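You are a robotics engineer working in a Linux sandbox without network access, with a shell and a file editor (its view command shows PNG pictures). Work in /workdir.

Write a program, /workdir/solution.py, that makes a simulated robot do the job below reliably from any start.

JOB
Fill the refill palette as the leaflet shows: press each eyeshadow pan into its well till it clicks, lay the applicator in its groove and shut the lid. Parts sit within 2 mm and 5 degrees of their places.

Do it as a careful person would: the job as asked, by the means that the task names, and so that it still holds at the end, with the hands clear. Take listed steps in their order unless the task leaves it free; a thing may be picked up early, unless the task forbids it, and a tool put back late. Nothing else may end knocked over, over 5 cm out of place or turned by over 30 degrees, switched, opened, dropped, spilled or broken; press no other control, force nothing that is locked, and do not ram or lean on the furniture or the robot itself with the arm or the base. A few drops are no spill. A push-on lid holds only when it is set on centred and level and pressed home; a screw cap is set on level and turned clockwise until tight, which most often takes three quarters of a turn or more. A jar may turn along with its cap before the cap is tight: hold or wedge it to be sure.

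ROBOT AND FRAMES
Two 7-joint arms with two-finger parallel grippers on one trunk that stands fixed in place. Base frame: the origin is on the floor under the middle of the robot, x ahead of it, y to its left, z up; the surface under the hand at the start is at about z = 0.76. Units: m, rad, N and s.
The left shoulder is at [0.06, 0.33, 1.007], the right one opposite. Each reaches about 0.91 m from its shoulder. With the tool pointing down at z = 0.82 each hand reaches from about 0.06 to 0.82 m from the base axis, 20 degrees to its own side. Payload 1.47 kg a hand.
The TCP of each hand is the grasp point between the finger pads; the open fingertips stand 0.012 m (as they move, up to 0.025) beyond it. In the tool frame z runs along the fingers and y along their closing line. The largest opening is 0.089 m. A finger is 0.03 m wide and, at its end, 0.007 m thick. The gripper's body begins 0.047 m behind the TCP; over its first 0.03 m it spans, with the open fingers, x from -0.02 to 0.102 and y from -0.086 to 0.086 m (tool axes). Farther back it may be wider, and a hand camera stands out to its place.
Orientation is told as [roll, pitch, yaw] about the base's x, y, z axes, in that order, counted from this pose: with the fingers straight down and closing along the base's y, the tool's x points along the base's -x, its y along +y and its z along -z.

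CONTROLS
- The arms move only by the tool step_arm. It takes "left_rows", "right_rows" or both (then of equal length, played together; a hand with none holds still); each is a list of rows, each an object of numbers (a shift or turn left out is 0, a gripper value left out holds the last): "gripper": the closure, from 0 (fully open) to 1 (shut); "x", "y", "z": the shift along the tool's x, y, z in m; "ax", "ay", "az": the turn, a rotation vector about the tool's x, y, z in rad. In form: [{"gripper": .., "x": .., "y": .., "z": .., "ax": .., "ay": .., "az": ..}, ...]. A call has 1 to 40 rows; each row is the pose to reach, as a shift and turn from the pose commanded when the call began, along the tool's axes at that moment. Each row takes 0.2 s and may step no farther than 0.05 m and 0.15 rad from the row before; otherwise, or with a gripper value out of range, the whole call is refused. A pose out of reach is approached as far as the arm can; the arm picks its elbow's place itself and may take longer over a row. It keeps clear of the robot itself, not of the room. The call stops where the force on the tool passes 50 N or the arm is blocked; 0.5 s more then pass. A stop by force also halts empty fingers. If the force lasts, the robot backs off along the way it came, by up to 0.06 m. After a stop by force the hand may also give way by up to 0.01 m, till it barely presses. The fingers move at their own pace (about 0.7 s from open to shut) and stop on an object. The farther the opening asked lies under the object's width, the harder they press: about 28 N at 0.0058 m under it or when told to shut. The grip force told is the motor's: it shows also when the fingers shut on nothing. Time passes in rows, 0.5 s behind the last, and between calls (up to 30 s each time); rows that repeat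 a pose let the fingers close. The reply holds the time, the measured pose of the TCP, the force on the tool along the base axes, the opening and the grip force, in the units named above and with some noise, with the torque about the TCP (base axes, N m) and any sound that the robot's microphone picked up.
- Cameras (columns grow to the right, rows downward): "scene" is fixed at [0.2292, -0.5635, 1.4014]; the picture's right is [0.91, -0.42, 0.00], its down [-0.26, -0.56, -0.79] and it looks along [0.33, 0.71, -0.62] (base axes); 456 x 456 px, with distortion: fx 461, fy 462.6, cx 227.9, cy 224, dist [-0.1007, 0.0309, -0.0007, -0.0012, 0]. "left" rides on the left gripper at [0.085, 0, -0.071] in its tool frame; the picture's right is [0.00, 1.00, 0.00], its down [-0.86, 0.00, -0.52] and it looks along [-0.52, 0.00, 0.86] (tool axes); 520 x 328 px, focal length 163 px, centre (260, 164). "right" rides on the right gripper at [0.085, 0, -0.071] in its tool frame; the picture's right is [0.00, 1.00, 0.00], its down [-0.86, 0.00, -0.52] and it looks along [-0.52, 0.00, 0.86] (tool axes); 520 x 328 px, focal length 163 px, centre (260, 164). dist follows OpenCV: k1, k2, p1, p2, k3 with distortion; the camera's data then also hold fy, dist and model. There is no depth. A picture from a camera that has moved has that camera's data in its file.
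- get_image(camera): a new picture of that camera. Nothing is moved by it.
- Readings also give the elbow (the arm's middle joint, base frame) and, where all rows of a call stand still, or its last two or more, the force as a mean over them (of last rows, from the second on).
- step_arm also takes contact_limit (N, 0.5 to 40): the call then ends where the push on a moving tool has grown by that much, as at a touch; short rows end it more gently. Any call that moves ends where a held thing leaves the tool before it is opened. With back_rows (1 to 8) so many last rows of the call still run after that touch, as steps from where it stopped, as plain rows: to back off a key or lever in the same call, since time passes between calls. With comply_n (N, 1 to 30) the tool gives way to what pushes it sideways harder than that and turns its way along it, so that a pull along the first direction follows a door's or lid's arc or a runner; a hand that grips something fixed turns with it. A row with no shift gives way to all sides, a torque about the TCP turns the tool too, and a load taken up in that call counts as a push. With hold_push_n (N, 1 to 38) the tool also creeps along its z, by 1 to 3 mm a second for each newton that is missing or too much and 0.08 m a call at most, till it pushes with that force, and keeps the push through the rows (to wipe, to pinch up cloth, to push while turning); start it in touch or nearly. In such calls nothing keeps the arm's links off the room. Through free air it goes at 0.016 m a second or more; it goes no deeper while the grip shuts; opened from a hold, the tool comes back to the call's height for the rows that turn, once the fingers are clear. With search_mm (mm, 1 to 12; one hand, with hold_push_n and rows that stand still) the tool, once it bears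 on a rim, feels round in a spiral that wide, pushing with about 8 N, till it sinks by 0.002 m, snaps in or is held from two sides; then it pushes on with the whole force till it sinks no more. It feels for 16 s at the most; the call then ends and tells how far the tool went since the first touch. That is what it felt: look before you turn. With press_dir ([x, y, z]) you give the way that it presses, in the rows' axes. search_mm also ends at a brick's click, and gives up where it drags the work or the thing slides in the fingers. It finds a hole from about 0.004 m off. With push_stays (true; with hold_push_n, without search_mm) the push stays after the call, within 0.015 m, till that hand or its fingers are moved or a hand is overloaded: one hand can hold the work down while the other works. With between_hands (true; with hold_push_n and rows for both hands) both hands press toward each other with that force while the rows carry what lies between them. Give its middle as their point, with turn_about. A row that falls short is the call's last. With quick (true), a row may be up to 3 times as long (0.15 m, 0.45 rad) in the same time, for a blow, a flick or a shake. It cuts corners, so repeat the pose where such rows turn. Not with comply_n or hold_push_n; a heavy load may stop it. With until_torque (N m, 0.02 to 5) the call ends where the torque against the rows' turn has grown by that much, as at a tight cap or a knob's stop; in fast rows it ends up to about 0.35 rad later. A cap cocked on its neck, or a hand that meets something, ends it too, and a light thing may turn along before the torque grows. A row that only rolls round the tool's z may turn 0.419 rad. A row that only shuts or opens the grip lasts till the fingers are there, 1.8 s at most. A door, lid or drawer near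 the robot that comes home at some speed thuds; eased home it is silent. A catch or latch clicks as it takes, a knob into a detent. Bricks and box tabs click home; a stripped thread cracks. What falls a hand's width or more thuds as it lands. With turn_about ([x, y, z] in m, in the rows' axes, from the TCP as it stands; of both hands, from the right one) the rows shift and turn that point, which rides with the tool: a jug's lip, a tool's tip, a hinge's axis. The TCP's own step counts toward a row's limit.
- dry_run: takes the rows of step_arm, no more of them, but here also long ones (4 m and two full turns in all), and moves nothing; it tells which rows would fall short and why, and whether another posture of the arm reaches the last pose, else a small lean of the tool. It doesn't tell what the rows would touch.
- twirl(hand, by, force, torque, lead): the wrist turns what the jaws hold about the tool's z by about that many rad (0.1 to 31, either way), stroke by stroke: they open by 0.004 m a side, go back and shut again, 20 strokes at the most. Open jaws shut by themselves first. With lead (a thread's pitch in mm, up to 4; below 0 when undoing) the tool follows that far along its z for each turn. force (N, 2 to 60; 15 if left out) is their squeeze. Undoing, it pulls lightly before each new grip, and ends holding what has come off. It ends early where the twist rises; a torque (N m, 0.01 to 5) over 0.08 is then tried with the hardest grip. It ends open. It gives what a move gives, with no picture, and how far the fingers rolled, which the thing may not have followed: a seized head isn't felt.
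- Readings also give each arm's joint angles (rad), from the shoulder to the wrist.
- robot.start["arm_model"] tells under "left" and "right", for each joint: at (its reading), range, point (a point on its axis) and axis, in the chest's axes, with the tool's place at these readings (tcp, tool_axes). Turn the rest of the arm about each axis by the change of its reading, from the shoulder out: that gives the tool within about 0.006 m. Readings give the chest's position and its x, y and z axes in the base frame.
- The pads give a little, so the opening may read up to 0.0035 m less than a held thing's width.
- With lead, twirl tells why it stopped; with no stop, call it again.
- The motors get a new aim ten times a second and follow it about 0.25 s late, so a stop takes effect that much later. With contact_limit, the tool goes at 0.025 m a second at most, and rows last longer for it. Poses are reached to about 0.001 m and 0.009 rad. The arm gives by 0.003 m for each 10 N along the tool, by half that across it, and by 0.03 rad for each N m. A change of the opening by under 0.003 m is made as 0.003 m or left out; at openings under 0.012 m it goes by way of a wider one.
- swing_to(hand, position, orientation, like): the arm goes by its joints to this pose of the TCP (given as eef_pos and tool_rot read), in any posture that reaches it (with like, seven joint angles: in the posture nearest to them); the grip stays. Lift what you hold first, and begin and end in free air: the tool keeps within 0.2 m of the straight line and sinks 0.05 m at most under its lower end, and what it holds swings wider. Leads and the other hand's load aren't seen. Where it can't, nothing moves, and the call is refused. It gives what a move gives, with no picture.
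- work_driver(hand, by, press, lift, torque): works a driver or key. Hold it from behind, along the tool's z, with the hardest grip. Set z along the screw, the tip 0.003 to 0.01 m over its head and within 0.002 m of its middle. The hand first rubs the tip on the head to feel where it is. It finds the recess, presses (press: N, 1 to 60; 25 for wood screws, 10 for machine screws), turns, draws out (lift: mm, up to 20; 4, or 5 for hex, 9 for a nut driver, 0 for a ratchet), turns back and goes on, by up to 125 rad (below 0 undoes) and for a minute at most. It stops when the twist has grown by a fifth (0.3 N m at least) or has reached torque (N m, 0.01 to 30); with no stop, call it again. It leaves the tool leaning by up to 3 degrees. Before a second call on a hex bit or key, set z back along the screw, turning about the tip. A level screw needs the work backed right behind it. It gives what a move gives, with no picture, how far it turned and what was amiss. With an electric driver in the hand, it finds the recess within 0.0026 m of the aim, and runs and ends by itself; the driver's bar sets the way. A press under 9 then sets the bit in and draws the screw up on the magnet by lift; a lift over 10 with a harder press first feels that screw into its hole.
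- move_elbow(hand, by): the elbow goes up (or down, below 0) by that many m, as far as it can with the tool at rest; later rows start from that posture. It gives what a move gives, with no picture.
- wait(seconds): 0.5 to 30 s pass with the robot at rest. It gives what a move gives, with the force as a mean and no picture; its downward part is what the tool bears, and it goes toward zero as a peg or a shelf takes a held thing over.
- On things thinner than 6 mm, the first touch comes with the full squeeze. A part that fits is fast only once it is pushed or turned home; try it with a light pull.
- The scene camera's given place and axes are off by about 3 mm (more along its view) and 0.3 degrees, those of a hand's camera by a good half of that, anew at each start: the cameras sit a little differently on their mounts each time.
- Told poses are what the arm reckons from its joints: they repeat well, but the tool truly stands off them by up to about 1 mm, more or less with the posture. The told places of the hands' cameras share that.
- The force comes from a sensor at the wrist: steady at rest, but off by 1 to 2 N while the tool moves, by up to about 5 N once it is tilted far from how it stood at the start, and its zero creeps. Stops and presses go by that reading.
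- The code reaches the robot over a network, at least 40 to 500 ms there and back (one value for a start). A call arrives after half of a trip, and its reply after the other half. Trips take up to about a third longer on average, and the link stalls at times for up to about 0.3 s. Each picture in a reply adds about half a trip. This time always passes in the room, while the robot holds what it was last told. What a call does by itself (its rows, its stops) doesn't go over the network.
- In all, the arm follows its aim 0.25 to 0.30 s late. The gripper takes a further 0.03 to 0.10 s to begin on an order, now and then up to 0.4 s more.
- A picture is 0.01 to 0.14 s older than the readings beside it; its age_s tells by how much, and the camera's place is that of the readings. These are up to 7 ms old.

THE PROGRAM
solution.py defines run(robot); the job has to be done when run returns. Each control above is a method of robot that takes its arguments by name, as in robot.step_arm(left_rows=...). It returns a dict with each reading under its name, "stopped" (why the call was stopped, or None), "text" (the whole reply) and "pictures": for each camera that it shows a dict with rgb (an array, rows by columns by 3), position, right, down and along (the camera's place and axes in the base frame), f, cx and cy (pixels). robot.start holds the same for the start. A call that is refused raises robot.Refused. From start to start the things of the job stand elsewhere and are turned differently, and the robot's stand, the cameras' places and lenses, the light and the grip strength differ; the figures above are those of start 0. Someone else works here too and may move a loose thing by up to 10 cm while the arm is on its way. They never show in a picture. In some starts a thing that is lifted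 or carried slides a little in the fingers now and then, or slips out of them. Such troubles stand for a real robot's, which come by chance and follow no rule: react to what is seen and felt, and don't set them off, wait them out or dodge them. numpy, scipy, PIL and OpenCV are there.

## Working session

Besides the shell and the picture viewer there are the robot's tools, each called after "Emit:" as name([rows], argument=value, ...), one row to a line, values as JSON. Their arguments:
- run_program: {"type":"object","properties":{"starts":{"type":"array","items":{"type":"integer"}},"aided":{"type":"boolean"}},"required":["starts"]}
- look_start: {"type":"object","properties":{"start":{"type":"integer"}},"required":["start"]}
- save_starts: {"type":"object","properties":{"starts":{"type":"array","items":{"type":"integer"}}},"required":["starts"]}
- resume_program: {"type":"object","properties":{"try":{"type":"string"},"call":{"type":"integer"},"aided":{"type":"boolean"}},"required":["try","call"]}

Start 0 reads:
clock: 0.0
left_eef_pos: [0.4141, 0.2079, 1.0446]
left_tool_rot: [0.0, -0.002, 0.0]
left_contact_force: [0.0, 0.0, 0.0]
left_torque: [0.0, 0.0, 0.0]
left_gripper_width: 0.0887
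left_gripper_force: 0.0
left_joint angles: [1.21, -0.496, -0.703, 2.161, -0.319, 1.379, -2.512]
left_elbow: [0.0551, 0.439, 1.2841]
right_eef_pos: [0.3599, -0.1529, 1.1001]
right_tool_rot: [0.0, 0.002, 0.0]
right_contact_force: [0.0, 0.0, 0.0]
right_torque: [0.0, 0.0, 0.0]
right_gripper_width: 0.0887
right_gripper_force: 0.1
right_joint angles: [1.0, -0.466, -0.351, 2.072, -0.155, 1.513, -2.449]
right_elbow: [0.0279, -0.4141, 1.291]
chest position: [-0.0001, -0.0002, 1.0071]
chest axes: [[1.0, -0.0002, 0.0], [0.0002, 1.0, 0.0], [0.0, 0.0, 1.0]]
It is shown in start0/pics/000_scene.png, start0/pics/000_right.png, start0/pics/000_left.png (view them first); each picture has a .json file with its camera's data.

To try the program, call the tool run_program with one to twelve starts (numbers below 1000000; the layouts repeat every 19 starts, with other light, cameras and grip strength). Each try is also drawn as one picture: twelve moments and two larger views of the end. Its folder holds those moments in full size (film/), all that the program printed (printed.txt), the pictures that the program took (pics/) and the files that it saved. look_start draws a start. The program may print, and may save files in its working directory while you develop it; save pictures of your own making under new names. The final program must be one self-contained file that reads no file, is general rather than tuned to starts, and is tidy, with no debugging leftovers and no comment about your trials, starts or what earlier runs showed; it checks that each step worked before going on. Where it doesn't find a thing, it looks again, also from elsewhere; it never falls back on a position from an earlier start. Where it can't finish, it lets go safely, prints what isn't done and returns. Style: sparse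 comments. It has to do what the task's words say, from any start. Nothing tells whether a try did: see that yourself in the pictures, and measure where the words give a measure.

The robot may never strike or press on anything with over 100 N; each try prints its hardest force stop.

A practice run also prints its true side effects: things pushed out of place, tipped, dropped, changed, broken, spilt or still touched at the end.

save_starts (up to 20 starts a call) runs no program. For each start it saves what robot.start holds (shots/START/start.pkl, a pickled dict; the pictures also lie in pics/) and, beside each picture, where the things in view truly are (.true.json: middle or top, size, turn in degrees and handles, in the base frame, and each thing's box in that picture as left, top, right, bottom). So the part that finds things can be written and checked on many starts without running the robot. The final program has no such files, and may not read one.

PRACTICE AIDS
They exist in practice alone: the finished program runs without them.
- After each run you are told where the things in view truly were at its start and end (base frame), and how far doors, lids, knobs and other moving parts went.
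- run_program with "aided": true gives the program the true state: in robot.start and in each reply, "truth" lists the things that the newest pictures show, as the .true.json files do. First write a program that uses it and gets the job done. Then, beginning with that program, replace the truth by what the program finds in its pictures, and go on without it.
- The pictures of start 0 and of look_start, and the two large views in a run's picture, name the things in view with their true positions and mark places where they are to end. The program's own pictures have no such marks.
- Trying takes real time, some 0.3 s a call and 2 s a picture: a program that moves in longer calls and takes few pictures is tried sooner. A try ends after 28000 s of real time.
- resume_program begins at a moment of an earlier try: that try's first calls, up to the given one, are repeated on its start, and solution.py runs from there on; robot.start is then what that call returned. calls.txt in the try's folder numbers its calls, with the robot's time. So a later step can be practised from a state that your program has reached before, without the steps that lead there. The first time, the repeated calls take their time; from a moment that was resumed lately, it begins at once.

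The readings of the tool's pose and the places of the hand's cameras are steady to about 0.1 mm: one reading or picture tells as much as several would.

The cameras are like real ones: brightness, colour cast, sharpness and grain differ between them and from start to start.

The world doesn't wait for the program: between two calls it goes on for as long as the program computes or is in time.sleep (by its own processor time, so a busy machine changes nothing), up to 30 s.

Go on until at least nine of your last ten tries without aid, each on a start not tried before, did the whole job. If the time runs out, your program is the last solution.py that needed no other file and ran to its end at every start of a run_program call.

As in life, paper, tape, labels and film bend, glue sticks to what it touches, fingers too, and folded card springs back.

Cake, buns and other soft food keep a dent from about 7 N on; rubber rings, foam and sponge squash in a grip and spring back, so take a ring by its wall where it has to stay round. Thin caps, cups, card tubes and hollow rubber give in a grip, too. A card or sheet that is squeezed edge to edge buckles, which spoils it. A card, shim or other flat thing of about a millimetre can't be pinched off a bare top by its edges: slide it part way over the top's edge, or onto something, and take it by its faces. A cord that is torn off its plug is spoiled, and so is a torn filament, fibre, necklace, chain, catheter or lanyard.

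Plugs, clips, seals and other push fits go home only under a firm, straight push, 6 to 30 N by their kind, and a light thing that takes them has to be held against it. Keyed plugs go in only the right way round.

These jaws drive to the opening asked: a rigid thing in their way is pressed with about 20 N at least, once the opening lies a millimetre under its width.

```bash
cd /workdir; ls -laR . | head -50; for f in start0/pics/*.json; do echo $f; cat $f; echo; done; nproc; free -g; python3 -c "import cv2, scipy, numpy; print(cv2.__version__, scipy.__version__, numpy.__version__)"
```

```text
.:
total 16
drwxr-xr-x  4 agent agent 4096 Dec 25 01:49 .
drwxr-xr-x 22 root  root  4096 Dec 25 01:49 ..
drwxr-xr-x  2 agent agent 4096 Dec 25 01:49 pics
drwxr-xr-x  3 agent agent 4096 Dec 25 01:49 start0

./pics:
total 8
drwxr-xr-x 2 agent agent 4096 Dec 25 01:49 .
drwxr-xr-x 4 agent agent 4096 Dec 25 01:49 ..

./start0:
total 12
drwxr-xr-x 3 agent agent 4096 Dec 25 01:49 .
drwxr-xr-x 4 agent agent 4096 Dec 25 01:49 ..
drwxr-xr-x 2 agent agent 4096 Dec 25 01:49 pics

./start0/pics:
total 904
drwxr-xr-x 2 agent agent   4096 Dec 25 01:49 .
drwxr-xr-x 3 agent agent   4096 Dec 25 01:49 ..
-rw-r--r-- 1 agent agent    192 Jan  1  1970 000_left.json
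-rw-r--r-- 1 agent agent 269058 Jan  1  1970 000_left.png
-rw-r--r-- 1 agent agent    192 Jan  1  1970 000_right.json
-rw-r--r-- 1 agent agent 259717 Jan  1  1970 000_right.png
-rw-r--r-- 1 agent agent    278 Jan  1  1970 000_scene.json
-rw-r--r-- 1 agent agent 369142 Jan  1  1970 000_scene.png
start0/pics/000_left.json
{"position": [0.3287, 0.2076, 1.1149], "right": [-0.0002, 1.0, 0.0], "down": [0.8549, 0.0002, 0.5188], "along": [0.5188, 0.0001, -0.8549], "f": 162.7, "cx": 260.0, "cy": 164.0, "age_s": 0.053}
start0/pics/000_right.json
{"position": [0.2738, -0.1524, 1.1706], "right": [-0.0008, 1.0, -0.0004], "down": [0.8559, 0.0009, 0.517], "along": [0.517, 0.0, -0.8559], "f": 162.7, "cx": 260.0, "cy": 164.0, "age_s": 0.042}
start0/pics/000_scene.json
{"position": [0.2292, -0.5635, 1.4014], "right": [0.9091, -0.4165, 0.0], "down": [-0.2579, -0.563, -0.7852], "along": [0.3271, 0.7138, -0.6192], "f": 461.0, "cx": 227.9, "cy": 224.0, "fy": 462.6, "dist": [-0.1007, 0.0309, -0.0007, -0.0012, 0], "model": "radial", "age_s": 0.051}
2
               total        used        free      shared  buff/cache   available
Mem:               3           0           3           0           0           3
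Swap:              0           0           0
4.12.0 1.16.1 2.3.5
```

View /workdir/start0/pics/000_scene.png

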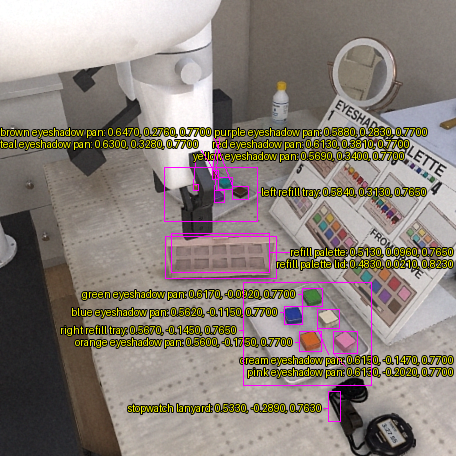

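View /workdir/start0/pics/000_right.png

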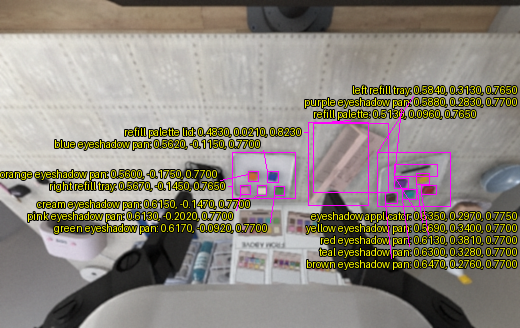

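View /workdir/start0/pics/000_left.png

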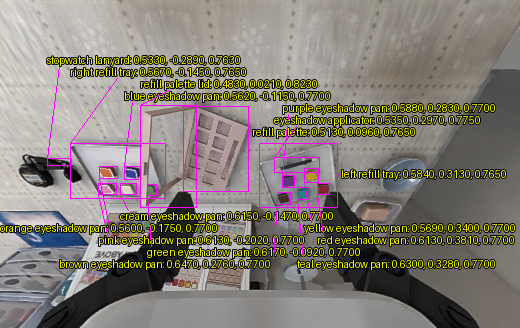

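Emit:
save_starts(starts=[0,1,2,3,4,5,6,7,8,9,10,11,12,13,14,15,16,17,18])

```text
shots/0: start.pkl, pics/000_scene.true.json, pics/000_right.true.json, pics/000_left.true.json
shots/1: start.pkl, pics/000_scene.true.json, pics/000_right.true.json, pics/000_left.true.json
shots/2: start.pkl, pics/000_scene.true.json, pics/000_right.true.json, pics/000_left.true.json
shots/3: start.pkl, pics/000_scene.true.json, pics/000_right.true.json, pics/000_left.true.json
shots/4: start.pkl, pics/000_scene.true.json, pics/000_right.true.json, pics/000_left.true.json
shots/5: start.pkl, pics/000_scene.true.json, pics/000_right.true.json, pics/000_left.true.json
shots/6: start.pkl, pics/000_scene.true.json, pics/000_right.true.json, pics/000_left.true.json
shots/7: start.pkl, pics/000_scene.true.json, pics/000_right.true.json, pics/000_left.true.json
shots/8: start.pkl, pics/000_scene.true.json, pics/000_right.true.json, pics/000_left.true.json
shots/9: start.pkl, pics/000_scene.true.json, pics/000_right.true.json, pics/000_left.true.json
shots/10: start.pkl, pics/000_scene.true.json, pics/000_right.true.json, pics/000_left.true.json
shots/11: start.pkl, pics/000_scene.true.json, pics/000_right.true.json, pics/000_left.true.json
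shots/12: start.pkl, pics/000_scene.true.json, pics/000_right.true.json, pics/000_left.true.json
shots/13: start.pkl, pics/000_scene.true.json, pics/000_right.true.json, pics/000_left.true.json
shots/14: start.pkl, pics/000_scene.true.json, pics/000_right.true.json, pics/000_left.true.json
shots/15: start.pkl, pics/000_scene.true.json, pics/000_right.true.json, pics/000_left.true.json
shots/16: start.pkl, pics/000_scene.true.json, pics/000_right.true.json, pics/000_left.true.json
shots/17: start.pkl, pics/000_scene.true.json, pics/000_right.true.json, pics/000_left.true.json
shots/18: start.pkl, pics/000_scene.true.json, pics/000_right.true.json, pics/000_left.true.json
```

```bash
cd /workdir; ls shots/0/pics; for c in scene right left; do cat shots/0/pics/000_$c.true.json; echo; done; python3 -c "
import pickle
d=pickle.load(open('shots/0/start.pkl','rb'))
for k,v in d.items():
    if k=='pictures':
        for c,p in v.items(): print(c,{a:(b if a!='rgb' else b.shape) for a,b in p.items()})
    else: print(k,repr(v))
"
```

```text
000_left.json
000_left.png
000_left.true.json
000_right.json
000_right.png
000_right.true.json
000_scene.json
000_scene.png
000_scene.true.json
{"time_s": 0.0, "things": [{"name": "refill palette", "centre": [0.513, 0.096, 0.765], "size": [0.196, 0.112, 0.011], "yaw": 158.0, "tilt": 0, "foot_top_z": [0.76, 0.771], "box": [171, 233, 269, 272]}, {"name": "eyeshadow applicator", "centre": [0.535, 0.297, 0.775], "size": [0.11, 0.009, 0.009], "yaw": -72.0, "tilt": 0, "foot_top_z": [0.771, 0.78]}, {"name": "cream eyeshadow pan", "centre": [0.615, -0.147, 0.77], "size": [0.028, 0.028, 0.013], "yaw": -89.0, "tilt": 0, "foot_top_z": [0.764, 0.777], "box": [317, 309, 339, 328]}, {"name": "yellow eyeshadow pan", "centre": [0.569, 0.34, 0.77], "size":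 [0.028, 0.028, 0.013], "yaw": -61.0, "tilt": 0, "foot_top_z": [0.764, 0.777], "box": [193, 184, 198, 190]}, {"name": "orange eyeshadow pan", "centre": [0.56, -0.175, 0.77], "size": [0.028, 0.028, 0.013], "yaw": -96.0, "tilt": 0, "foot_top_z": [0.764, 0.777], "box": [299, 331, 321, 351]}, {"name": "red eyeshadow pan", "centre": [0.613, 0.381, 0.77], "size": [0.028, 0.028, 0.013], "yaw": -82.0, "tilt": 0, "foot_top_z": [0.764, 0.777], "box": [212, 170, 218, 179]}, {"name": "pink eyeshadow pan", "centre": [0.613, -0.202, 0.77], "size": [0.028, 0.028, 0.013], "yaw": -82.0, "tilt": 0, "foot_top_z": [0.764, 0.777], "box": [333, 331, 357, 353]}, {"name": "green eyeshadow pan", "centre": [0.617, -0.092, 0.77], "size": [0.028, 0.028, 0.013], "yaw": -96.0, "tilt": 0, "foot_top_z": [0.764, 0.777], "box": [302, 288, 322, 306]}, {"name": "teal eyeshadow pan", "centre": [0.63, 0.328, 0.77], "size": [0.028, 0.028, 0.013], "yaw": -75.0, "tilt": 0, "foot_top_z": [0.764, 0.777], "box": [218, 177, 232, 189]}, {"name": "blue eyeshadow pan", "centre": [0.562, -0.115, 0.77], "size": [0.028, 0.028, 0.013], "yaw": -103.0, "tilt": 0, "foot_top_z": [0.764, 0.777], "box": [284, 306, 302, 324]}, {"name": "purple eyeshadow pan", "centre": [0.588, 0.283, 0.77], "size": [0.028, 0.028, 0.013], "yaw": -82.0, "tilt": 0, "foot_top_z": [0.764, 0.777], "box": [214, 190, 224, 202]}, {"name": "brown eyeshadow pan", "centre": [0.647, 0.276, 0.77], "size": [0.028, 0.028, 0.013], "yaw": -68.0, "tilt": 0, "foot_top_z": [0.764, 0.777], "box": [232, 186, 248, 199]}, {"name": "refill palette lid", "centre": [0.483, 0.021, 0.823], "handles": [[0.48, 0.013, 0.881]], "moves": "turns", "axis": [0.93, -0.37, 0.0], "pivot": [0.492, 0.044, 0.771], "now": 105.0, "shut_open": [0.0, 105.0], "box": [165, 236, 276, 278]}, {"name":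 "left refill tray", "centre": [0.584, 0.313, 0.765], "size": [0.18, 0.16, 0.011], "yaw": -72.0, "tilt": 0, "foot_top_z": [0.76, 0.771], "box": [164, 167, 257, 221]}, {"name": "right refill tray", "centre": [0.567, -0.145, 0.765], "size": [0.18, 0.16, 0.011], "yaw": -92.0, "tilt": 0, "foot_top_z": [0.76, 0.771], "box": [243, 282, 371, 385]}, {"name": "stopwatch lanyard", "centre": [0.533, -0.289, 0.763], "corners": [[0.545, -0.269, 0.763], [0.54, -0.268, 0.763], [0.527, -0.316, 0.763], [0.527, -0.316, 0.763]], "top_z": 0.763, "box": [328, 391, 340, 421]}]}
{"time_s": 0.0, "things": [{"name": "refill palette", "centre": [0.513, 0.096, 0.765], "size": [0.196, 0.112, 0.011], "yaw": 158.0, "tilt": 0, "foot_top_z": [0.76, 0.771], "box": [313, 123, 388, 192]}, {"name": "eyeshadow applicator", "centre": [0.535, 0.297, 0.775], "size": [0.11, 0.009, 0.009], "yaw": -72.0, "tilt": 0, "foot_top_z": [0.771, 0.78], "box": [394, 164, 437, 176]}, {"name": "cream eyeshadow pan", "centre": [0.615, -0.147, 0.77], "size": [0.028, 0.028, 0.013], "yaw": -89.0, "tilt": 0, "foot_top_z": [0.764, 0.777], "box": [257, 185, 266, 195]}, {"name": "yellow eyeshadow pan", "centre": [0.569, 0.34, 0.77], "size": [0.028, 0.028, 0.013], "yaw": -61.0, "tilt": 0, "foot_top_z": [0.764, 0.777], "box": [416, 173, 429, 184]}, {"name": "orange eyeshadow pan", "centre": [0.56, -0.175, 0.77], "size": [0.028, 0.028, 0.013], "yaw": -96.0, "tilt": 0, "foot_top_z": [0.764, 0.777], "box": [248, 171, 258, 181]}, {"name": "red eyeshadow pan", "centre": [0.613, 0.381, 0.77], "size": [0.028, 0.028, 0.013], "yaw": -82.0, "tilt": 0, "foot_top_z": [0.764, 0.777], "box": [421, 185, 436, 194]}, {"name": "pink eyeshadow pan", "centre": [0.613, -0.202, 0.77], "size": [0.028, 0.028, 0.013], "yaw": -82.0, "tilt": 0, "foot_top_z": [0.764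, 0.777], "box": [240, 185, 250, 194]}, {"name": "green eyeshadow pan", "centre": [0.617, -0.092, 0.77], "size": [0.028, 0.028, 0.013], "yaw": -96.0, "tilt": 0, "foot_top_z": [0.764, 0.777], "box": [274, 186, 284, 195]}, {"name": "teal eyeshadow pan", "centre": [0.63, 0.328, 0.77], "size": [0.028, 0.028, 0.013], "yaw": -75.0, "tilt": 0, "foot_top_z": [0.764, 0.777], "box": [402, 189, 416, 199]}, {"name": "blue eyeshadow pan", "centre": [0.562, -0.115, 0.77], "size": [0.028, 0.028, 0.013], "yaw": -103.0, "tilt": 0, "foot_top_z": [0.764, 0.777], "box": [267, 171, 278, 182]}, {"name": "purple eyeshadow pan", "centre": [0.588, 0.283, 0.77], "size": [0.028, 0.028, 0.013], "yaw": -82.0, "tilt": 0, "foot_top_z": [0.764, 0.777], "box": [394, 178, 408, 188]}, {"name": "brown eyeshadow pan", "centre": [0.647, 0.276, 0.77], "size": [0.028, 0.028, 0.013], "yaw": -68.0, "tilt": 0, "foot_top_z": [0.764, 0.777], "box": [385, 192, 397, 203]}, {"name": "refill palette lid", "centre": [0.483, 0.021, 0.823], "handles": [[0.48, 0.013, 0.881]], "moves": "turns", "axis": [0.93, -0.37, 0.0], "pivot": [0.492, 0.044, 0.771], "now": 105.0, "shut_open": [0.0, 105.0], "box": [308, 122, 368, 205]}, {"name": "left refill tray", "centre": [0.584, 0.313, 0.765], "size": [0.18, 0.16, 0.011], "yaw": -72.0, "tilt": 0, "foot_top_z": [0.76, 0.771], "box": [377, 152, 450, 206]}, {"name": "right refill tray", "centre": [0.567, -0.145, 0.765], "size": [0.18, 0.16, 0.011], "yaw": -92.0, "tilt": 0, "foot_top_z": [0.76, 0.771], "box": [232, 152, 295, 198]}, {"name": "stopwatch lanyard", "centre": [0.533, -0.289, 0.763], "corners": [[0.545, -0.269, 0.763], [0.54, -0.268, 0.763], [0.527, -0.316, 0.763], [0.527, -0.316, 0.763]], "top_z": 0.763}]}
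{"time_s": 0.0, "things": [{"name": "refill palette", "centre": [0.513, 0.096, 0.765], "size": [0.196, 0.112, 0.011], "yaw": 158.0, "tilt": 0, "foot_top_z": [0.76, 0.771], "box": [183, 106, 248, 191]}, {"name": "eyeshadow applicator", "centre": [0.535, 0.297, 0.775], "size": [0.11, 0.009, 0.009], "yaw": -72.0, "tilt": 0, "foot_top_z": [0.771, 0.78], "box": [274, 157, 319, 172]}, {"name": "cream eyeshadow pan", "centre": [0.615, -0.147, 0.77], "size": [0.028, 0.028, 0.013], "yaw": -89.0, "tilt": 0, "foot_top_z": [0.764, 0.777], "box": [120, 183, 136, 194]}, {"name": "yellow eyeshadow pan", "centre": [0.569, 0.34, 0.77], "size": [0.028, 0.028, 0.013], "yaw": -61.0, "tilt": 0, "foot_top_z": [0.764, 0.777], "box": [304, 168, 318, 182]}, {"name": "orange eyeshadow pan", "centre": [0.56, -0.175, 0.77], "size": [0.028, 0.028, 0.013], "yaw": -96.0, "tilt": 0, "foot_top_z": [0.764, 0.777], "box": [99, 166, 117, 178]}, {"name": "red eyeshadow pan", "centre": [0.613, 0.381, 0.77], "size": [0.028, 0.028, 0.013], "yaw": -82.0, "tilt": 0, "foot_top_z": [0.764, 0.777], "box": [317, 183, 329, 194]}, {"name": "pink eyeshadow pan", "centre": [0.613, -0.202, 0.77], "size": [0.028, 0.028, 0.013], "yaw": -82.0, "tilt": 0, "foot_top_z": [0.764, 0.777], "box": [98, 183, 116, 194]}, {"name": "green eyeshadow pan", "centre": [0.617, -0.092, 0.77], "size": [0.028, 0.028, 0.013], "yaw": -96.0, "tilt": 0, "foot_top_z": [0.764, 0.777], "box": [147, 184, 156, 195]}, {"name": "teal eyeshadow pan", "centre": [0.63, 0.328, 0.77], "size": [0.028, 0.028, 0.013], "yaw": -75.0, "tilt": 0, "foot_top_z": [0.764, 0.777], "box": [297, 187, 309, 199]}, {"name": "blue eyeshadow pan", "centre": [0.562, -0.115, 0.77], "size": [0.028, 0.028, 0.013], "yaw": -103.0, "tilt": 0, "foot_top_z": [0.764, 0.777], "box": [124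, 166, 140, 179]}, {"name": "purple eyeshadow pan", "centre": [0.588, 0.283, 0.77], "size": [0.028, 0.028, 0.013], "yaw": -82.0, "tilt": 0, "foot_top_z": [0.764, 0.777], "box": [282, 175, 294, 187]}, {"name": "brown eyeshadow pan", "centre": [0.647, 0.276, 0.77], "size": [0.028, 0.028, 0.013], "yaw": -68.0, "tilt": 0, "foot_top_z": [0.764, 0.777], "box": [277, 192, 290, 204]}, {"name": "refill palette lid", "centre": [0.483, 0.021, 0.823], "handles": [[0.48, 0.013, 0.881]], "moves": "turns", "axis": [0.93, -0.37, 0.0], "pivot": [0.492, 0.044, 0.771], "now": 105.0, "shut_open": [0.0, 105.0], "box": [140, 105, 196, 207]}, {"name": "left refill tray", "centre": [0.584, 0.313, 0.765], "size": [0.18, 0.16, 0.011], "yaw": -72.0, "tilt": 0, "foot_top_z": [0.76, 0.771], "box": [259, 143, 337, 207]}, {"name": "right refill tray", "centre": [0.567, -0.145, 0.765], "size": [0.18, 0.16, 0.011], "yaw": -92.0, "tilt": 0, "foot_top_z": [0.76, 0.771], "box": [70, 143, 165, 198]}, {"name": "stopwatch lanyard", "centre": [0.533, -0.289, 0.763], "corners": [[0.545, -0.269, 0.763], [0.54, -0.268, 0.763], [0.527, -0.316, 0.763], [0.527, -0.316, 0.763]], "top_z": 0.763, "box": [47, 158, 71, 165]}]}
stopped None
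text 'clock: 0.0\nleft_eef_pos: [0.4141, 0.2079, 1.0446]\nleft_tool_rot: [0.0, -0.002, 0.0]\nleft_contact_force: [0.0, 0.0, 0.0]\nleft_torque: [0.0, 0.0, 0.0]\nleft_gripper_width: 0.0887\nleft_gripper_force: 0.0\nleft_joint angles: [1.21, -0.496, -0.703, 2.161, -0.319, 1.379, -2.512]\nleft_elbow: [0.0551, 0.439, 1.2841]\nright_eef_pos: [0.3599, -0.1529, 1.1001]\nright_tool_rot: [0.0, 0.002, 0.0]\nright_contact_force: [0.0, 0.0, 0.0]\nright_torque: [0.0, 0.0, 0.0]\nright_gripper_width: 0.0887\nright_gripper_force: 0.1\nright_joint angles: [1.0, -0.466, -0.351, 2.072, -0.155, 1.513, -2.449]\nright_elbow: [0.0279, -0.4141, 1.291]\nchest position: [-0.0001, -0.0002, 1.0071]\nchest axes: [[1.0, -0.0002, 0.0], [0.0002, 1.0, 0.0], [0.0, 0.0, 1.0]]'
clock 0.0
left_eef_pos [0.4141, 0.2079, 1.0446]
left_tool_rot [0.0, -0.002, 0.0]
left_contact_force [0.0, 0.0, 0.0]
left_torque [0.0, 0.0, 0.0]
left_gripper_width 0.0887
left_gripper_force 0.0
left_joint angles [1.21, -0.496, -0.703, 2.161, -0.319, 1.379, -2.512]
left_elbow [0.0551, 0.439, 1.2841]
right_eef_pos [0.3599, -0.1529, 1.1001]
right_tool_rot [0.0, 0.002, 0.0]
right_contact_force [0.0, 0.0, 0.0]
right_torque [0.0, 0.0, 0.0]
right_gripper_width 0.0887
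right_gripper_force 0.1
right_joint angles [1.0, -0.466, -0.351, 2.072, -0.155, 1.513, -2.449]
right_elbow [0.0279, -0.4141, 1.291]
chest position [-0.0001, -0.0002, 1.0071]
chest axes [[1.0, -0.0002, 0.0], [0.0002, 1.0, 0.0], [0.0, 0.0, 1.0]]
scene {'position': array([ 0.2292, -0.5635,  1.4014]), 'right': array([ 0.9091, -0.4165,  0.    ]), 'down': array([-0.2579, -0.563 , -0.7852]), 'along': array([ 0.3271,  0.7138, -0.6192]), 'f': 461.0, 'cx': 227.9, 'cy': 224.0, 'fy': 462.6, 'dist': array([-0.1007,  0.0309, -0.0007, -0.0012,  0.    ]), 'model': 'radial', 'age_s': 0.051, 'rgb': (456, 456, 3)}
right {'position': array([ 0.2738, -0.1524,  1.1706]), 'right': array([-8.e-04,  1.e+00, -4.e-04]), 'down': array([0.8559, 0.0009, 0.517 ]), 'along': array([ 0.517 ,  0.    , -0.8559]), 'f': 162.7, 'cx': 260.0, 'cy': 164.0, 'age_s': 0.042, 'rgb': (328, 520, 3)}
left {'position': array([0.3287, 0.2076, 1.1149]), 'right': array([-2.e-04,  1.e+00,  0.e+00]), 'down': array([8.549e-01, 2.000e-04, 5.188e-01]), 'along': array([ 5.188e-01,  1.000e-04, -8.549e-01]), 'f': 162.7, 'cx': 260.0, 'cy': 164.0, 'age_s': 0.053, 'rgb': (328, 520, 3)}
arm_model {'left': {'at': [1.20899, -0.49515, -0.70337, 2.16159, -0.31922, 1.37968, -2.51135], 'range': [[-3.05433, 3.05433], [-2.02458, 2.05949], [-3.05433, 3.05433], [-0.05236, 3.15905], [-3.05433, 3.05433], [-1.65806, 3.10669], [-3.05433, 3.05433]], 'point': [[0.06, 0.33, 0.0], [0.06, 0.33, 0.0], [0.0107, 0.4602, 0.2578], [0.0549, 0.4393, 0.2768], [0.3522, 0.2525, 0.2844], [0.3522, 0.2525, 0.2844], [0.4137, 0.2077, 0.1874]], 'axis': [[0.0, 0.0, -1.0], [0.9353, 0.3539, 0.0], [0.1682, -0.4445, -0.8799], [0.5119, 0.8022, -0.3074], [-0.7933, 0.5787, 0.1891], [0.5895, 0.8078, 0.0009], [-0.0013, -0.0002, 1.0]], 'slides': [False, False, False, False, False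, False, False], 'tcp': [0.4139, 0.2077, 0.0376], 'tool_axes': [[-1.0, 0.0002, -0.0013], [0.0002, 1.0, 0.0002], [0.0013, 0.0002, -1.0]]}, 'right': {'at': [0.9999, -0.4667, -0.35046, 2.07258, -0.15516, 1.51285, -2.44835], 'range': [[-3.05433, 3.05433], [-2.02458, 2.05949], [-3.05433, 3.05433], [-0.05236, 3.15905], [-3.05433, 3.05433], [-1.65806, 3.10669], [-3.05433, 3.05433]], 'point': [[0.06, -0.33, 0.0], [0.06, -0.33, 0.0], [-0.0112, -0.4409, 0.2617], [0.0277, -0.4136, 0.2839], [0.3018, -0.2013, 0.3401], [0.3018, -0.2013, 0.3401], [0.3601, -0.1528, 0.243]], 'axis': [[0.0, 0.0, 1.0], [-0.8414, 0.5404, 0.0], [-0.2431, -0.3786, 0.8931], [-0.6247, 0.7655, 0.1544], [0.7676, 0.6383, -0.0591], [-0.6394, 0.7689, 0.0002], [-0.001, -0.0005, -1.0]], 'slides': [False, False, False, False, False, False, False], 'tcp': [0.3599, -0.1529, 0.0932], 'tool_axes': [[-1.0, -0.0005, 0.001], [-0.0005, 1.0, -0.0005], [-0.001, -0.0005, -1.0]]}}
```

```bash
cd /workdir; mkdir -p v; python3 -c "
import pickle,cv2,numpy as np
ims=[]
for s in range(19):
    d=pickle.load(open(f'shots/{s}/start.pkl','rb'))
    im=d['pictures']['scene']['rgb'][:,:,::-1].copy()
    print(s,im.shape,{c:(p['rgb'].shape,p['f']) for c,p in d['pictures'].items()},d['pictures']['scene']['position'])
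    im=cv2.resize(im,(456,456))
    cv2.putText(im,str(s),(5,25),0,1,(0,0,255),2)
    ims.append(im)
ims.append(ims[0]*0)
cv2.imwrite('v/a.png',np.vstack([np.hstack(ims[i*4:i*4+4]) for i in range(3)]))
cv2.imwrite('v/b.png',np.vstack([np.hstack(ims[i*4:i*4+4]) for i in range(3,5)]))
d=pickle.load(open(f'shots/0/start.pkl','rb'))
cv2.imwrite('v/c.png',cv2.resize(d['pictures']['scene']['rgb'][:,:,::-1],None,fx=3,fy=3,interpolation=cv2.INTER_CUBIC))
"
```

```text
0 (456, 456, 3) {'scene': ((456, 456, 3), 461.0), 'right': ((328, 520, 3), 162.7), 'left': ((328, 520, 3), 162.7)} [ 0.2292 -0.5635  1.4014]
1 (456, 456, 3) {'scene': ((456, 456, 3), 555.0), 'right': ((328, 520, 3), 162.7), 'left': ((328, 520, 3), 162.7)} [0.1133 0.583  1.9026]
2 (456, 456, 3) {'scene': ((456, 456, 3), 555.0), 'right': ((328, 520, 3), 162.7), 'left': ((328, 520, 3), 162.7)} [0.067  0.6359 1.3299]
3 (456, 456, 3) {'scene': ((456, 456, 3), 555.0), 'right': ((328, 520, 3), 162.7), 'left': ((328, 520, 3), 162.7)} [0.0833 0.2648 2.1432]
4 (456, 456, 3) {'scene': ((456, 456, 3), 555.0), 'right': ((328, 520, 3), 162.7), 'left': ((328, 520, 3), 162.7)} [0.2379 0.6591 1.873 ]
5 (456, 456, 3) {'scene': ((456, 456, 3), 555.0), 'right': ((328, 520, 3), 162.7), 'left': ((328, 520, 3), 162.7)} [ 0.1978 -0.4989  2.018 ]
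6 (456, 456, 3) {'scene': ((456, 456, 3), 555.0), 'right': ((328, 520, 3), 162.7), 'left': ((328, 520, 3), 162.7)} [0.1807 0.6311 1.6999]
7 (456, 456, 3) {'scene': ((456, 456, 3), 555.0), 'right': ((328, 520, 3), 162.7), 'left': ((328, 520, 3), 162.7)} [ 0.1425 -0.1503  2.1592]
8 (456, 456, 3) {'scene': ((456, 456, 3), 470.9), 'right': ((328, 520, 3), 162.7), 'left': ((328, 520, 3), 162.7)} [ 0.2972 -0.665   1.4771]
9 (456, 456, 3) {'scene': ((456, 456, 3), 479.1), 'right': ((328, 520, 3), 162.7), 'left': ((328, 520, 3), 162.7)} [0.3682 0.7048 1.352 ]
10 (456, 456, 3) {'scene': ((456, 456, 3), 555.0), 'right': ((328, 520, 3), 162.7), 'left': ((328, 520, 3), 162.7)} [0.2186 0.2098 1.8651]
11 (456, 456, 3) {'scene': ((456, 456, 3), 555.0), 'right': ((328, 520, 3), 162.7), 'left': ((328, 520, 3), 162.7)} [ 0.1934 -0.8887  1.622 ]
12 (456, 456, 3) {'scene': ((456, 456, 3), 555.0), 'right': ((328, 520, 3), 162.7), 'left': ((328, 520, 3), 162.7)} [ 0.2488 -0.6411  1.7978]
13 (456, 456, 3) {'scene': ((456, 456, 3), 555.0), 'right': ((328, 520, 3), 162.7), 'left': ((328, 520, 3), 162.7)} [0.1043 0.2443 2.0406]
14 (456, 456, 3) {'scene': ((456, 456, 3), 485.6), 'right': ((328, 520, 3), 162.7), 'left': ((328, 520, 3), 162.7)} [ 0.3384 -0.528   1.6448]
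15 (456, 456, 3) {'scene': ((456, 456, 3), 426.5), 'right': ((328, 520, 3), 162.7), 'left': ((328, 520, 3), 162.7)} [0.2781 0.1987 1.7107]
16 (456, 456, 3) {'scene': ((456, 456, 3), 555.0), 'right': ((328, 520, 3), 162.7), 'left': ((328, 520, 3), 162.7)} [0.107  0.5904 1.6571]
17 (456, 456, 3) {'scene': ((456, 456, 3), 555.0), 'right': ((328, 520, 3), 162.7), 'left': ((328, 520, 3), 162.7)} [0.1432 0.1747 2.0547]
18 (456, 456, 3) {'scene': ((456, 456, 3), 555.0), 'right': ((328, 520, 3), 162.7), 'left': ((328, 520, 3), 162.7)} [0.0544 0.5959 1.3737]
```

View /workdir/v/a.png

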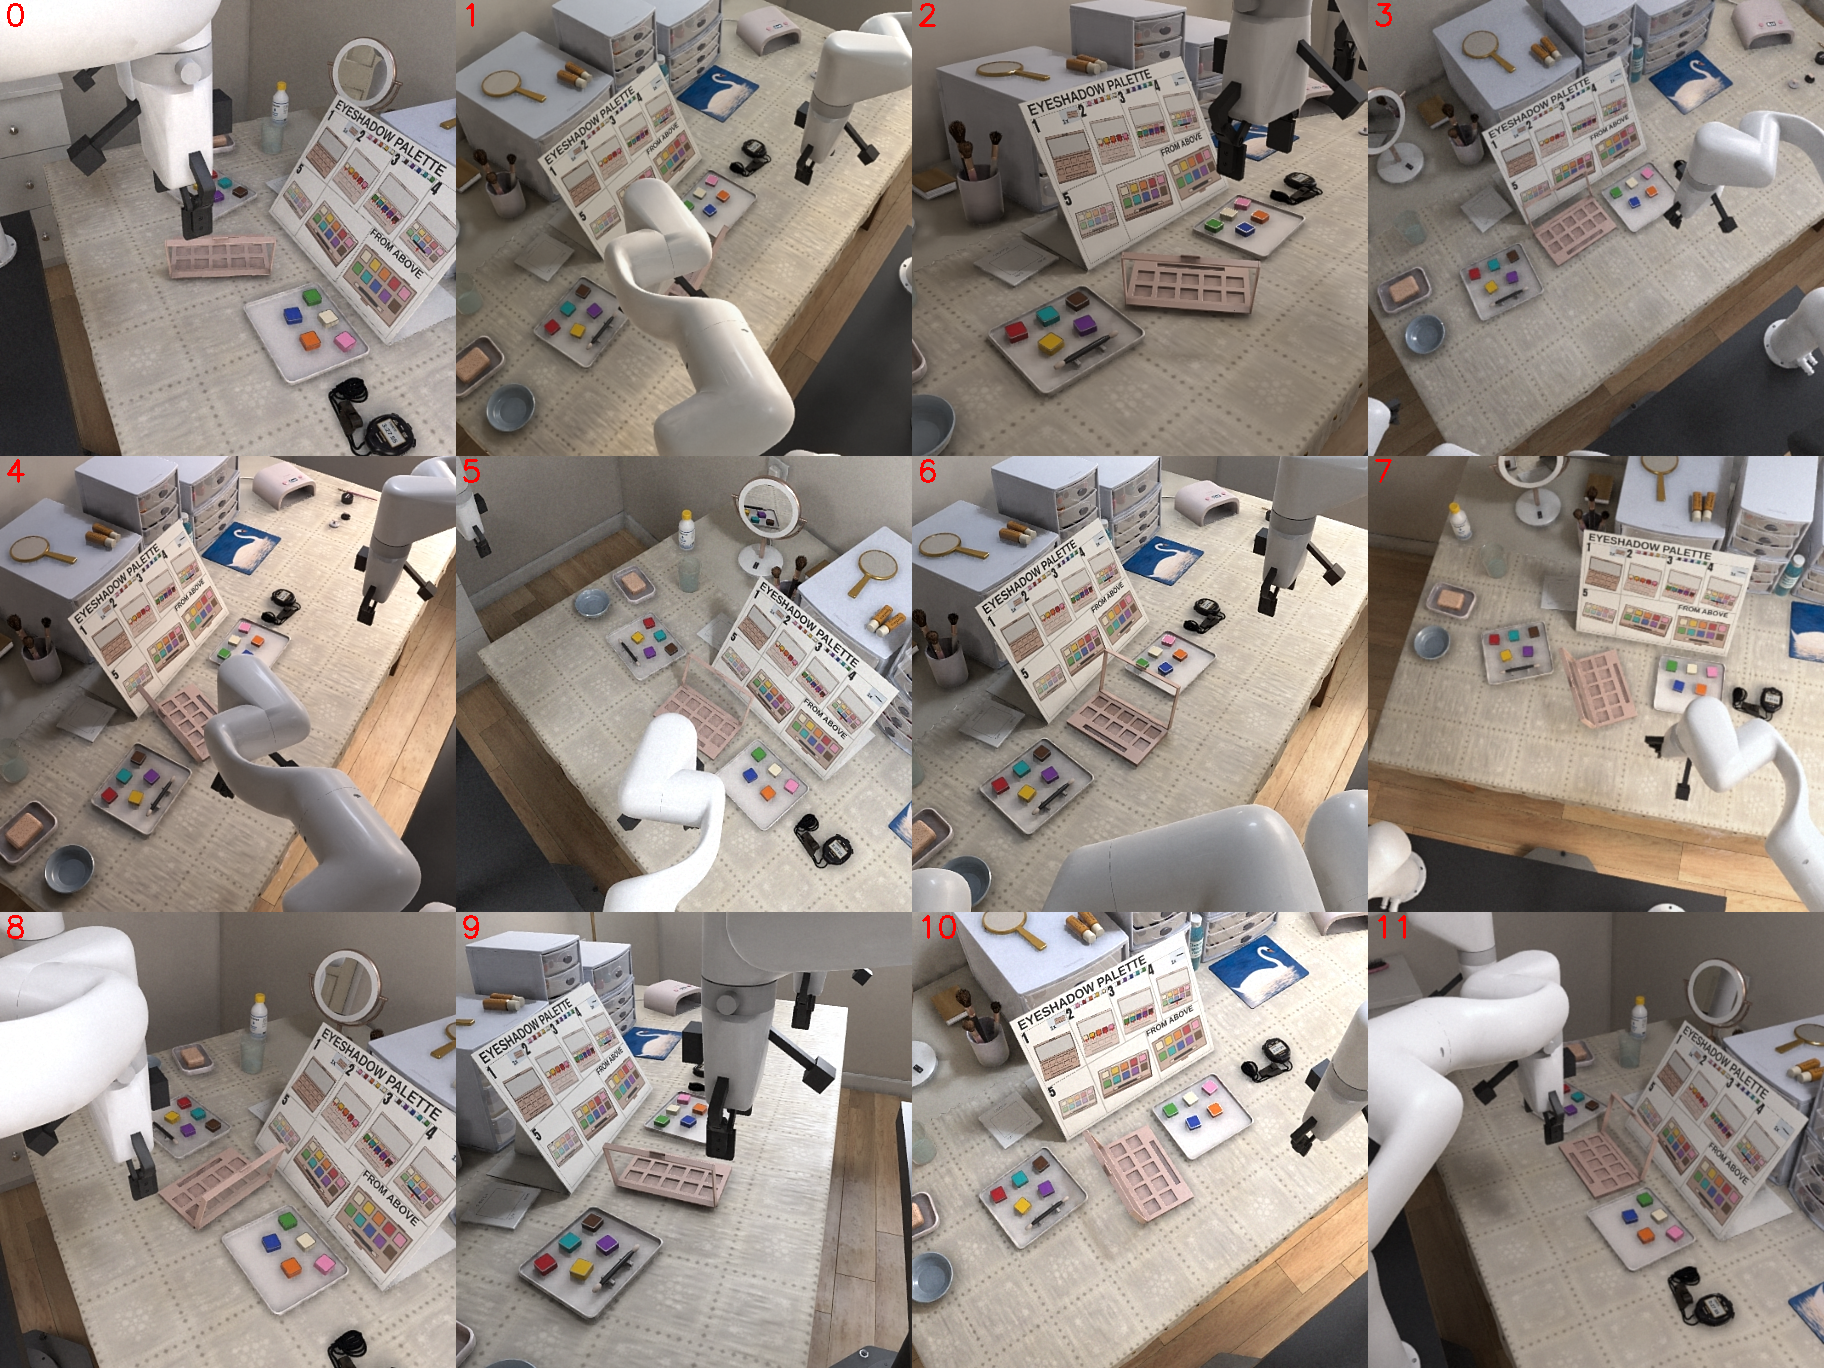

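View /workdir/v/b.png

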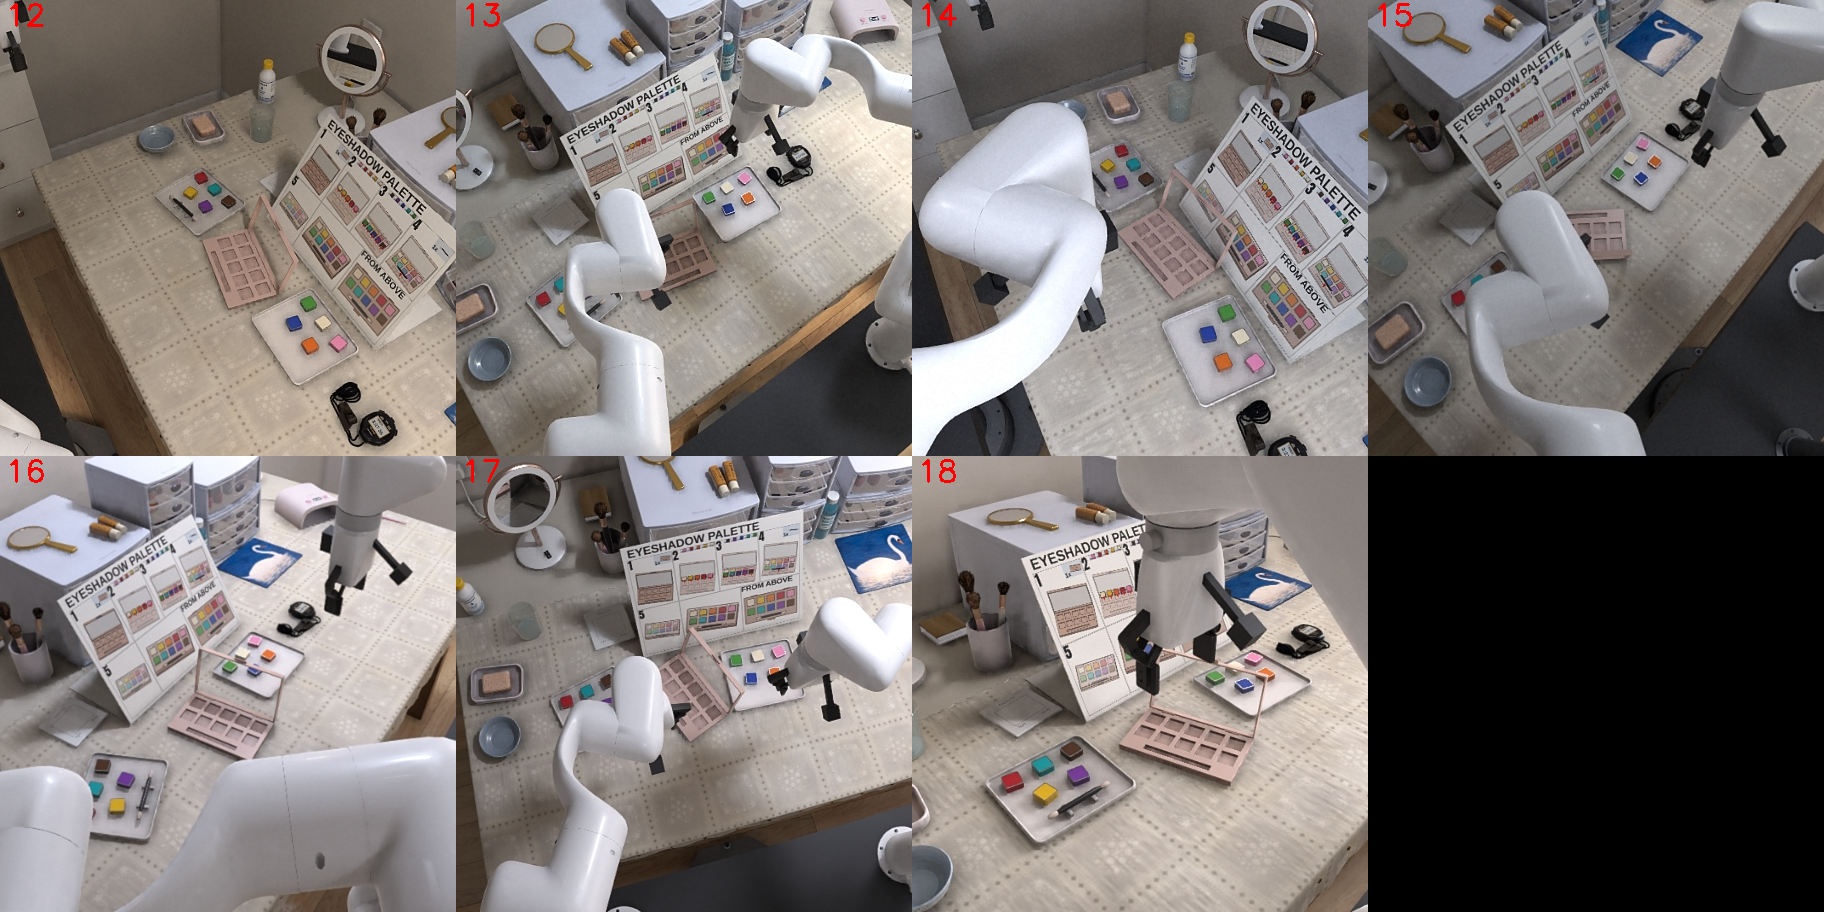

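View /workdir/v/c.png

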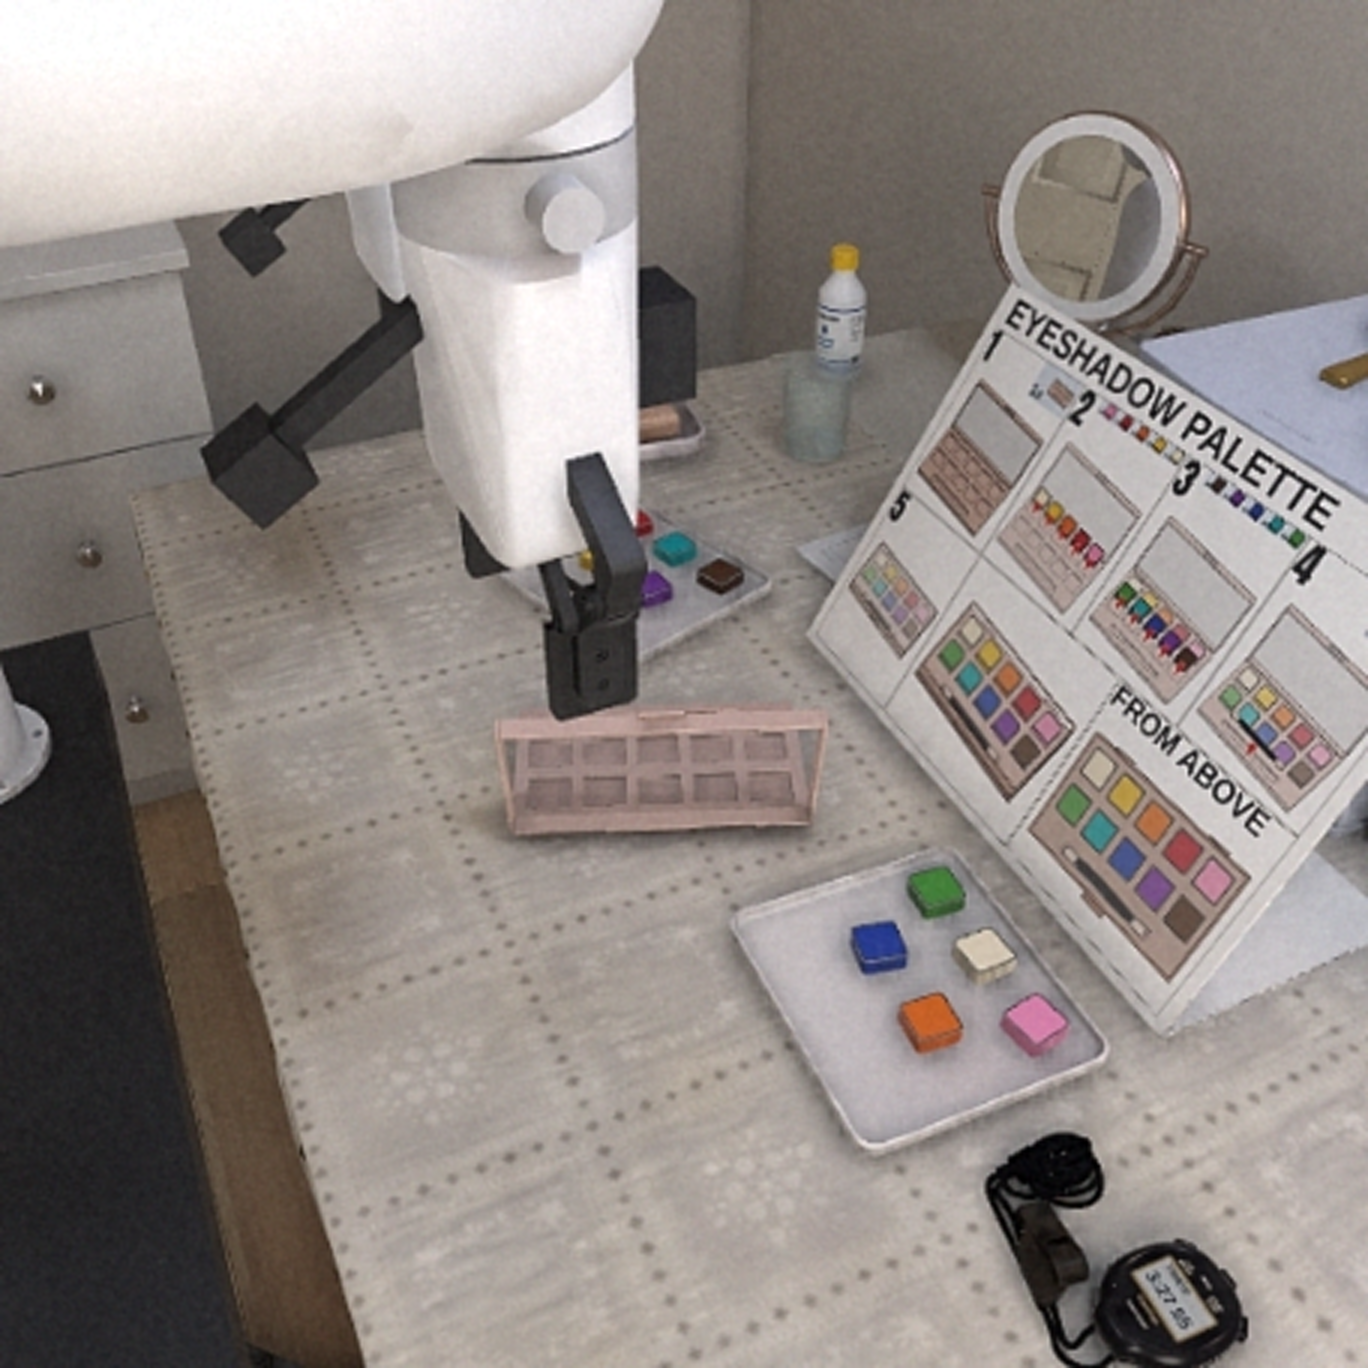

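```bash
cd /workdir; cat > tab.py <<'E'
import json,pickle,numpy as np
for s in range(19):
    T={}
    for c in ('scene','left','right'):
        for t in json.load(open(f'shots/{s}/pics/000_{c}.true.json'))['things']: T[t['name']]=t
    d=pickle.load(open(f'shots/{s}/start.pkl','rb'))
    p=T['refill palette'];l=T.get('refill palette lid')
    print(s,'pal',p['centre'],p['yaw'],'lid',l['now'],l['handles'],l['pivot'],'L',T['left refill tray']['centre'],T['left refill tray']['yaw'],'R',T['right refill tray']['centre'],T['right refill tray']['yaw'])
    print('    hands',d['left_eef_pos'],d['left_tool_rot'],d['right_eef_pos'],d['right_tool_rot'],[k for k in T if 'pan' not in k and 'refill' not in k])
    print('    ',' '.join(f"{k.split()[0][:3]}:{t['centre'][0]:.3f},{t['centre'][1]:.3f},{t['yaw']:.0f}" for k,t in sorted(T.items()) if 'eyesh' in k))
E
python3 tab.py; python3 -c "
import pickle,cv2,numpy as np
o=[]
for s,b in ((2,(90,40,330,280)),(10,(80,10,320,250)),(17,(150,40,390,280)),(7,(190,50,400,260))):
    d=pickle.load(open(f'shots/{s}/start.pkl','rb'))
    im=d['pictures']['scene']['rgb'][b[1]:b[3],b[0]:b[2],::-1]
    o.append(cv2.resize(im,(800,800),interpolation=cv2.INTER_CUBIC))
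cv2.imwrite('v/a.png',np.vstack([np.hstack(o[:2]),np.hstack(o[2:])]))
"
```

```text
0 pal [0.513, 0.096, 0.765] 158.0 lid 105.0 [[0.48, 0.013, 0.881]] [0.492, 0.044, 0.771] L [0.584, 0.313, 0.765] -72.0 R [0.567, -0.145, 0.765] -92.0
    hands [0.4141, 0.2079, 1.0446] [0.0, -0.002, 0.0] [0.3599, -0.1529, 1.1001] [0.0, 0.002, 0.0] ['eyeshadow applicator', 'stopwatch lanyard']
     blu:0.562,-0.115,-103 bro:0.647,0.276,-68 cre:0.615,-0.147,-89 eye:0.535,0.297,-72 gre:0.617,-0.092,-96 ora:0.560,-0.175,-96 pin:0.613,-0.202,-82 pur:0.588,0.283,-82 red:0.613,0.381,-82 tea:0.630,0.328,-75 yel:0.569,0.340,-61
1 pal [0.558, 0.039, 0.765] 103.0 lid 105.0 [[0.471, 0.019, 0.881]] [0.503, 0.026, 0.771] L [0.635, 0.266, 0.765] -86.0 R [0.6, -0.189, 0.765] -90.0
    hands [0.4464, 0.226, 1.0332] [0.0, 0.0, 0.001] [0.3564, -0.162, 1.1065] [0.0, -0.002, 0.0] ['eyeshadow applicator', 'little powder bowl']
     blu:0.594,-0.159,-100 bro:0.688,0.215,-82 cre:0.648,-0.189,-86 eye:0.584,0.262,-86 gre:0.648,-0.134,-93 ora:0.594,-0.219,-93 pin:0.648,-0.244,-79 pur:0.632,0.236,-96 red:0.679,0.325,-96 tea:0.683,0.270,-89 yel:0.627,0.296,-75Traceback (most recent call last):
  File "/workdir/tab.py", line 8, in <module>
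    print(s,'pal',p['centre'],p['yaw'],'lid',l['now'],l['handles'],l['pivot'],'L',T['left refill tray']['centre'],T['left refill tray']['yaw'],'R',T['right refill tray']['centre'],T['right refill tray']['yaw'])
                                                                                  ~^^^^^^^^^^^^^^^^^^^^
KeyError: 'left refill tray'
```

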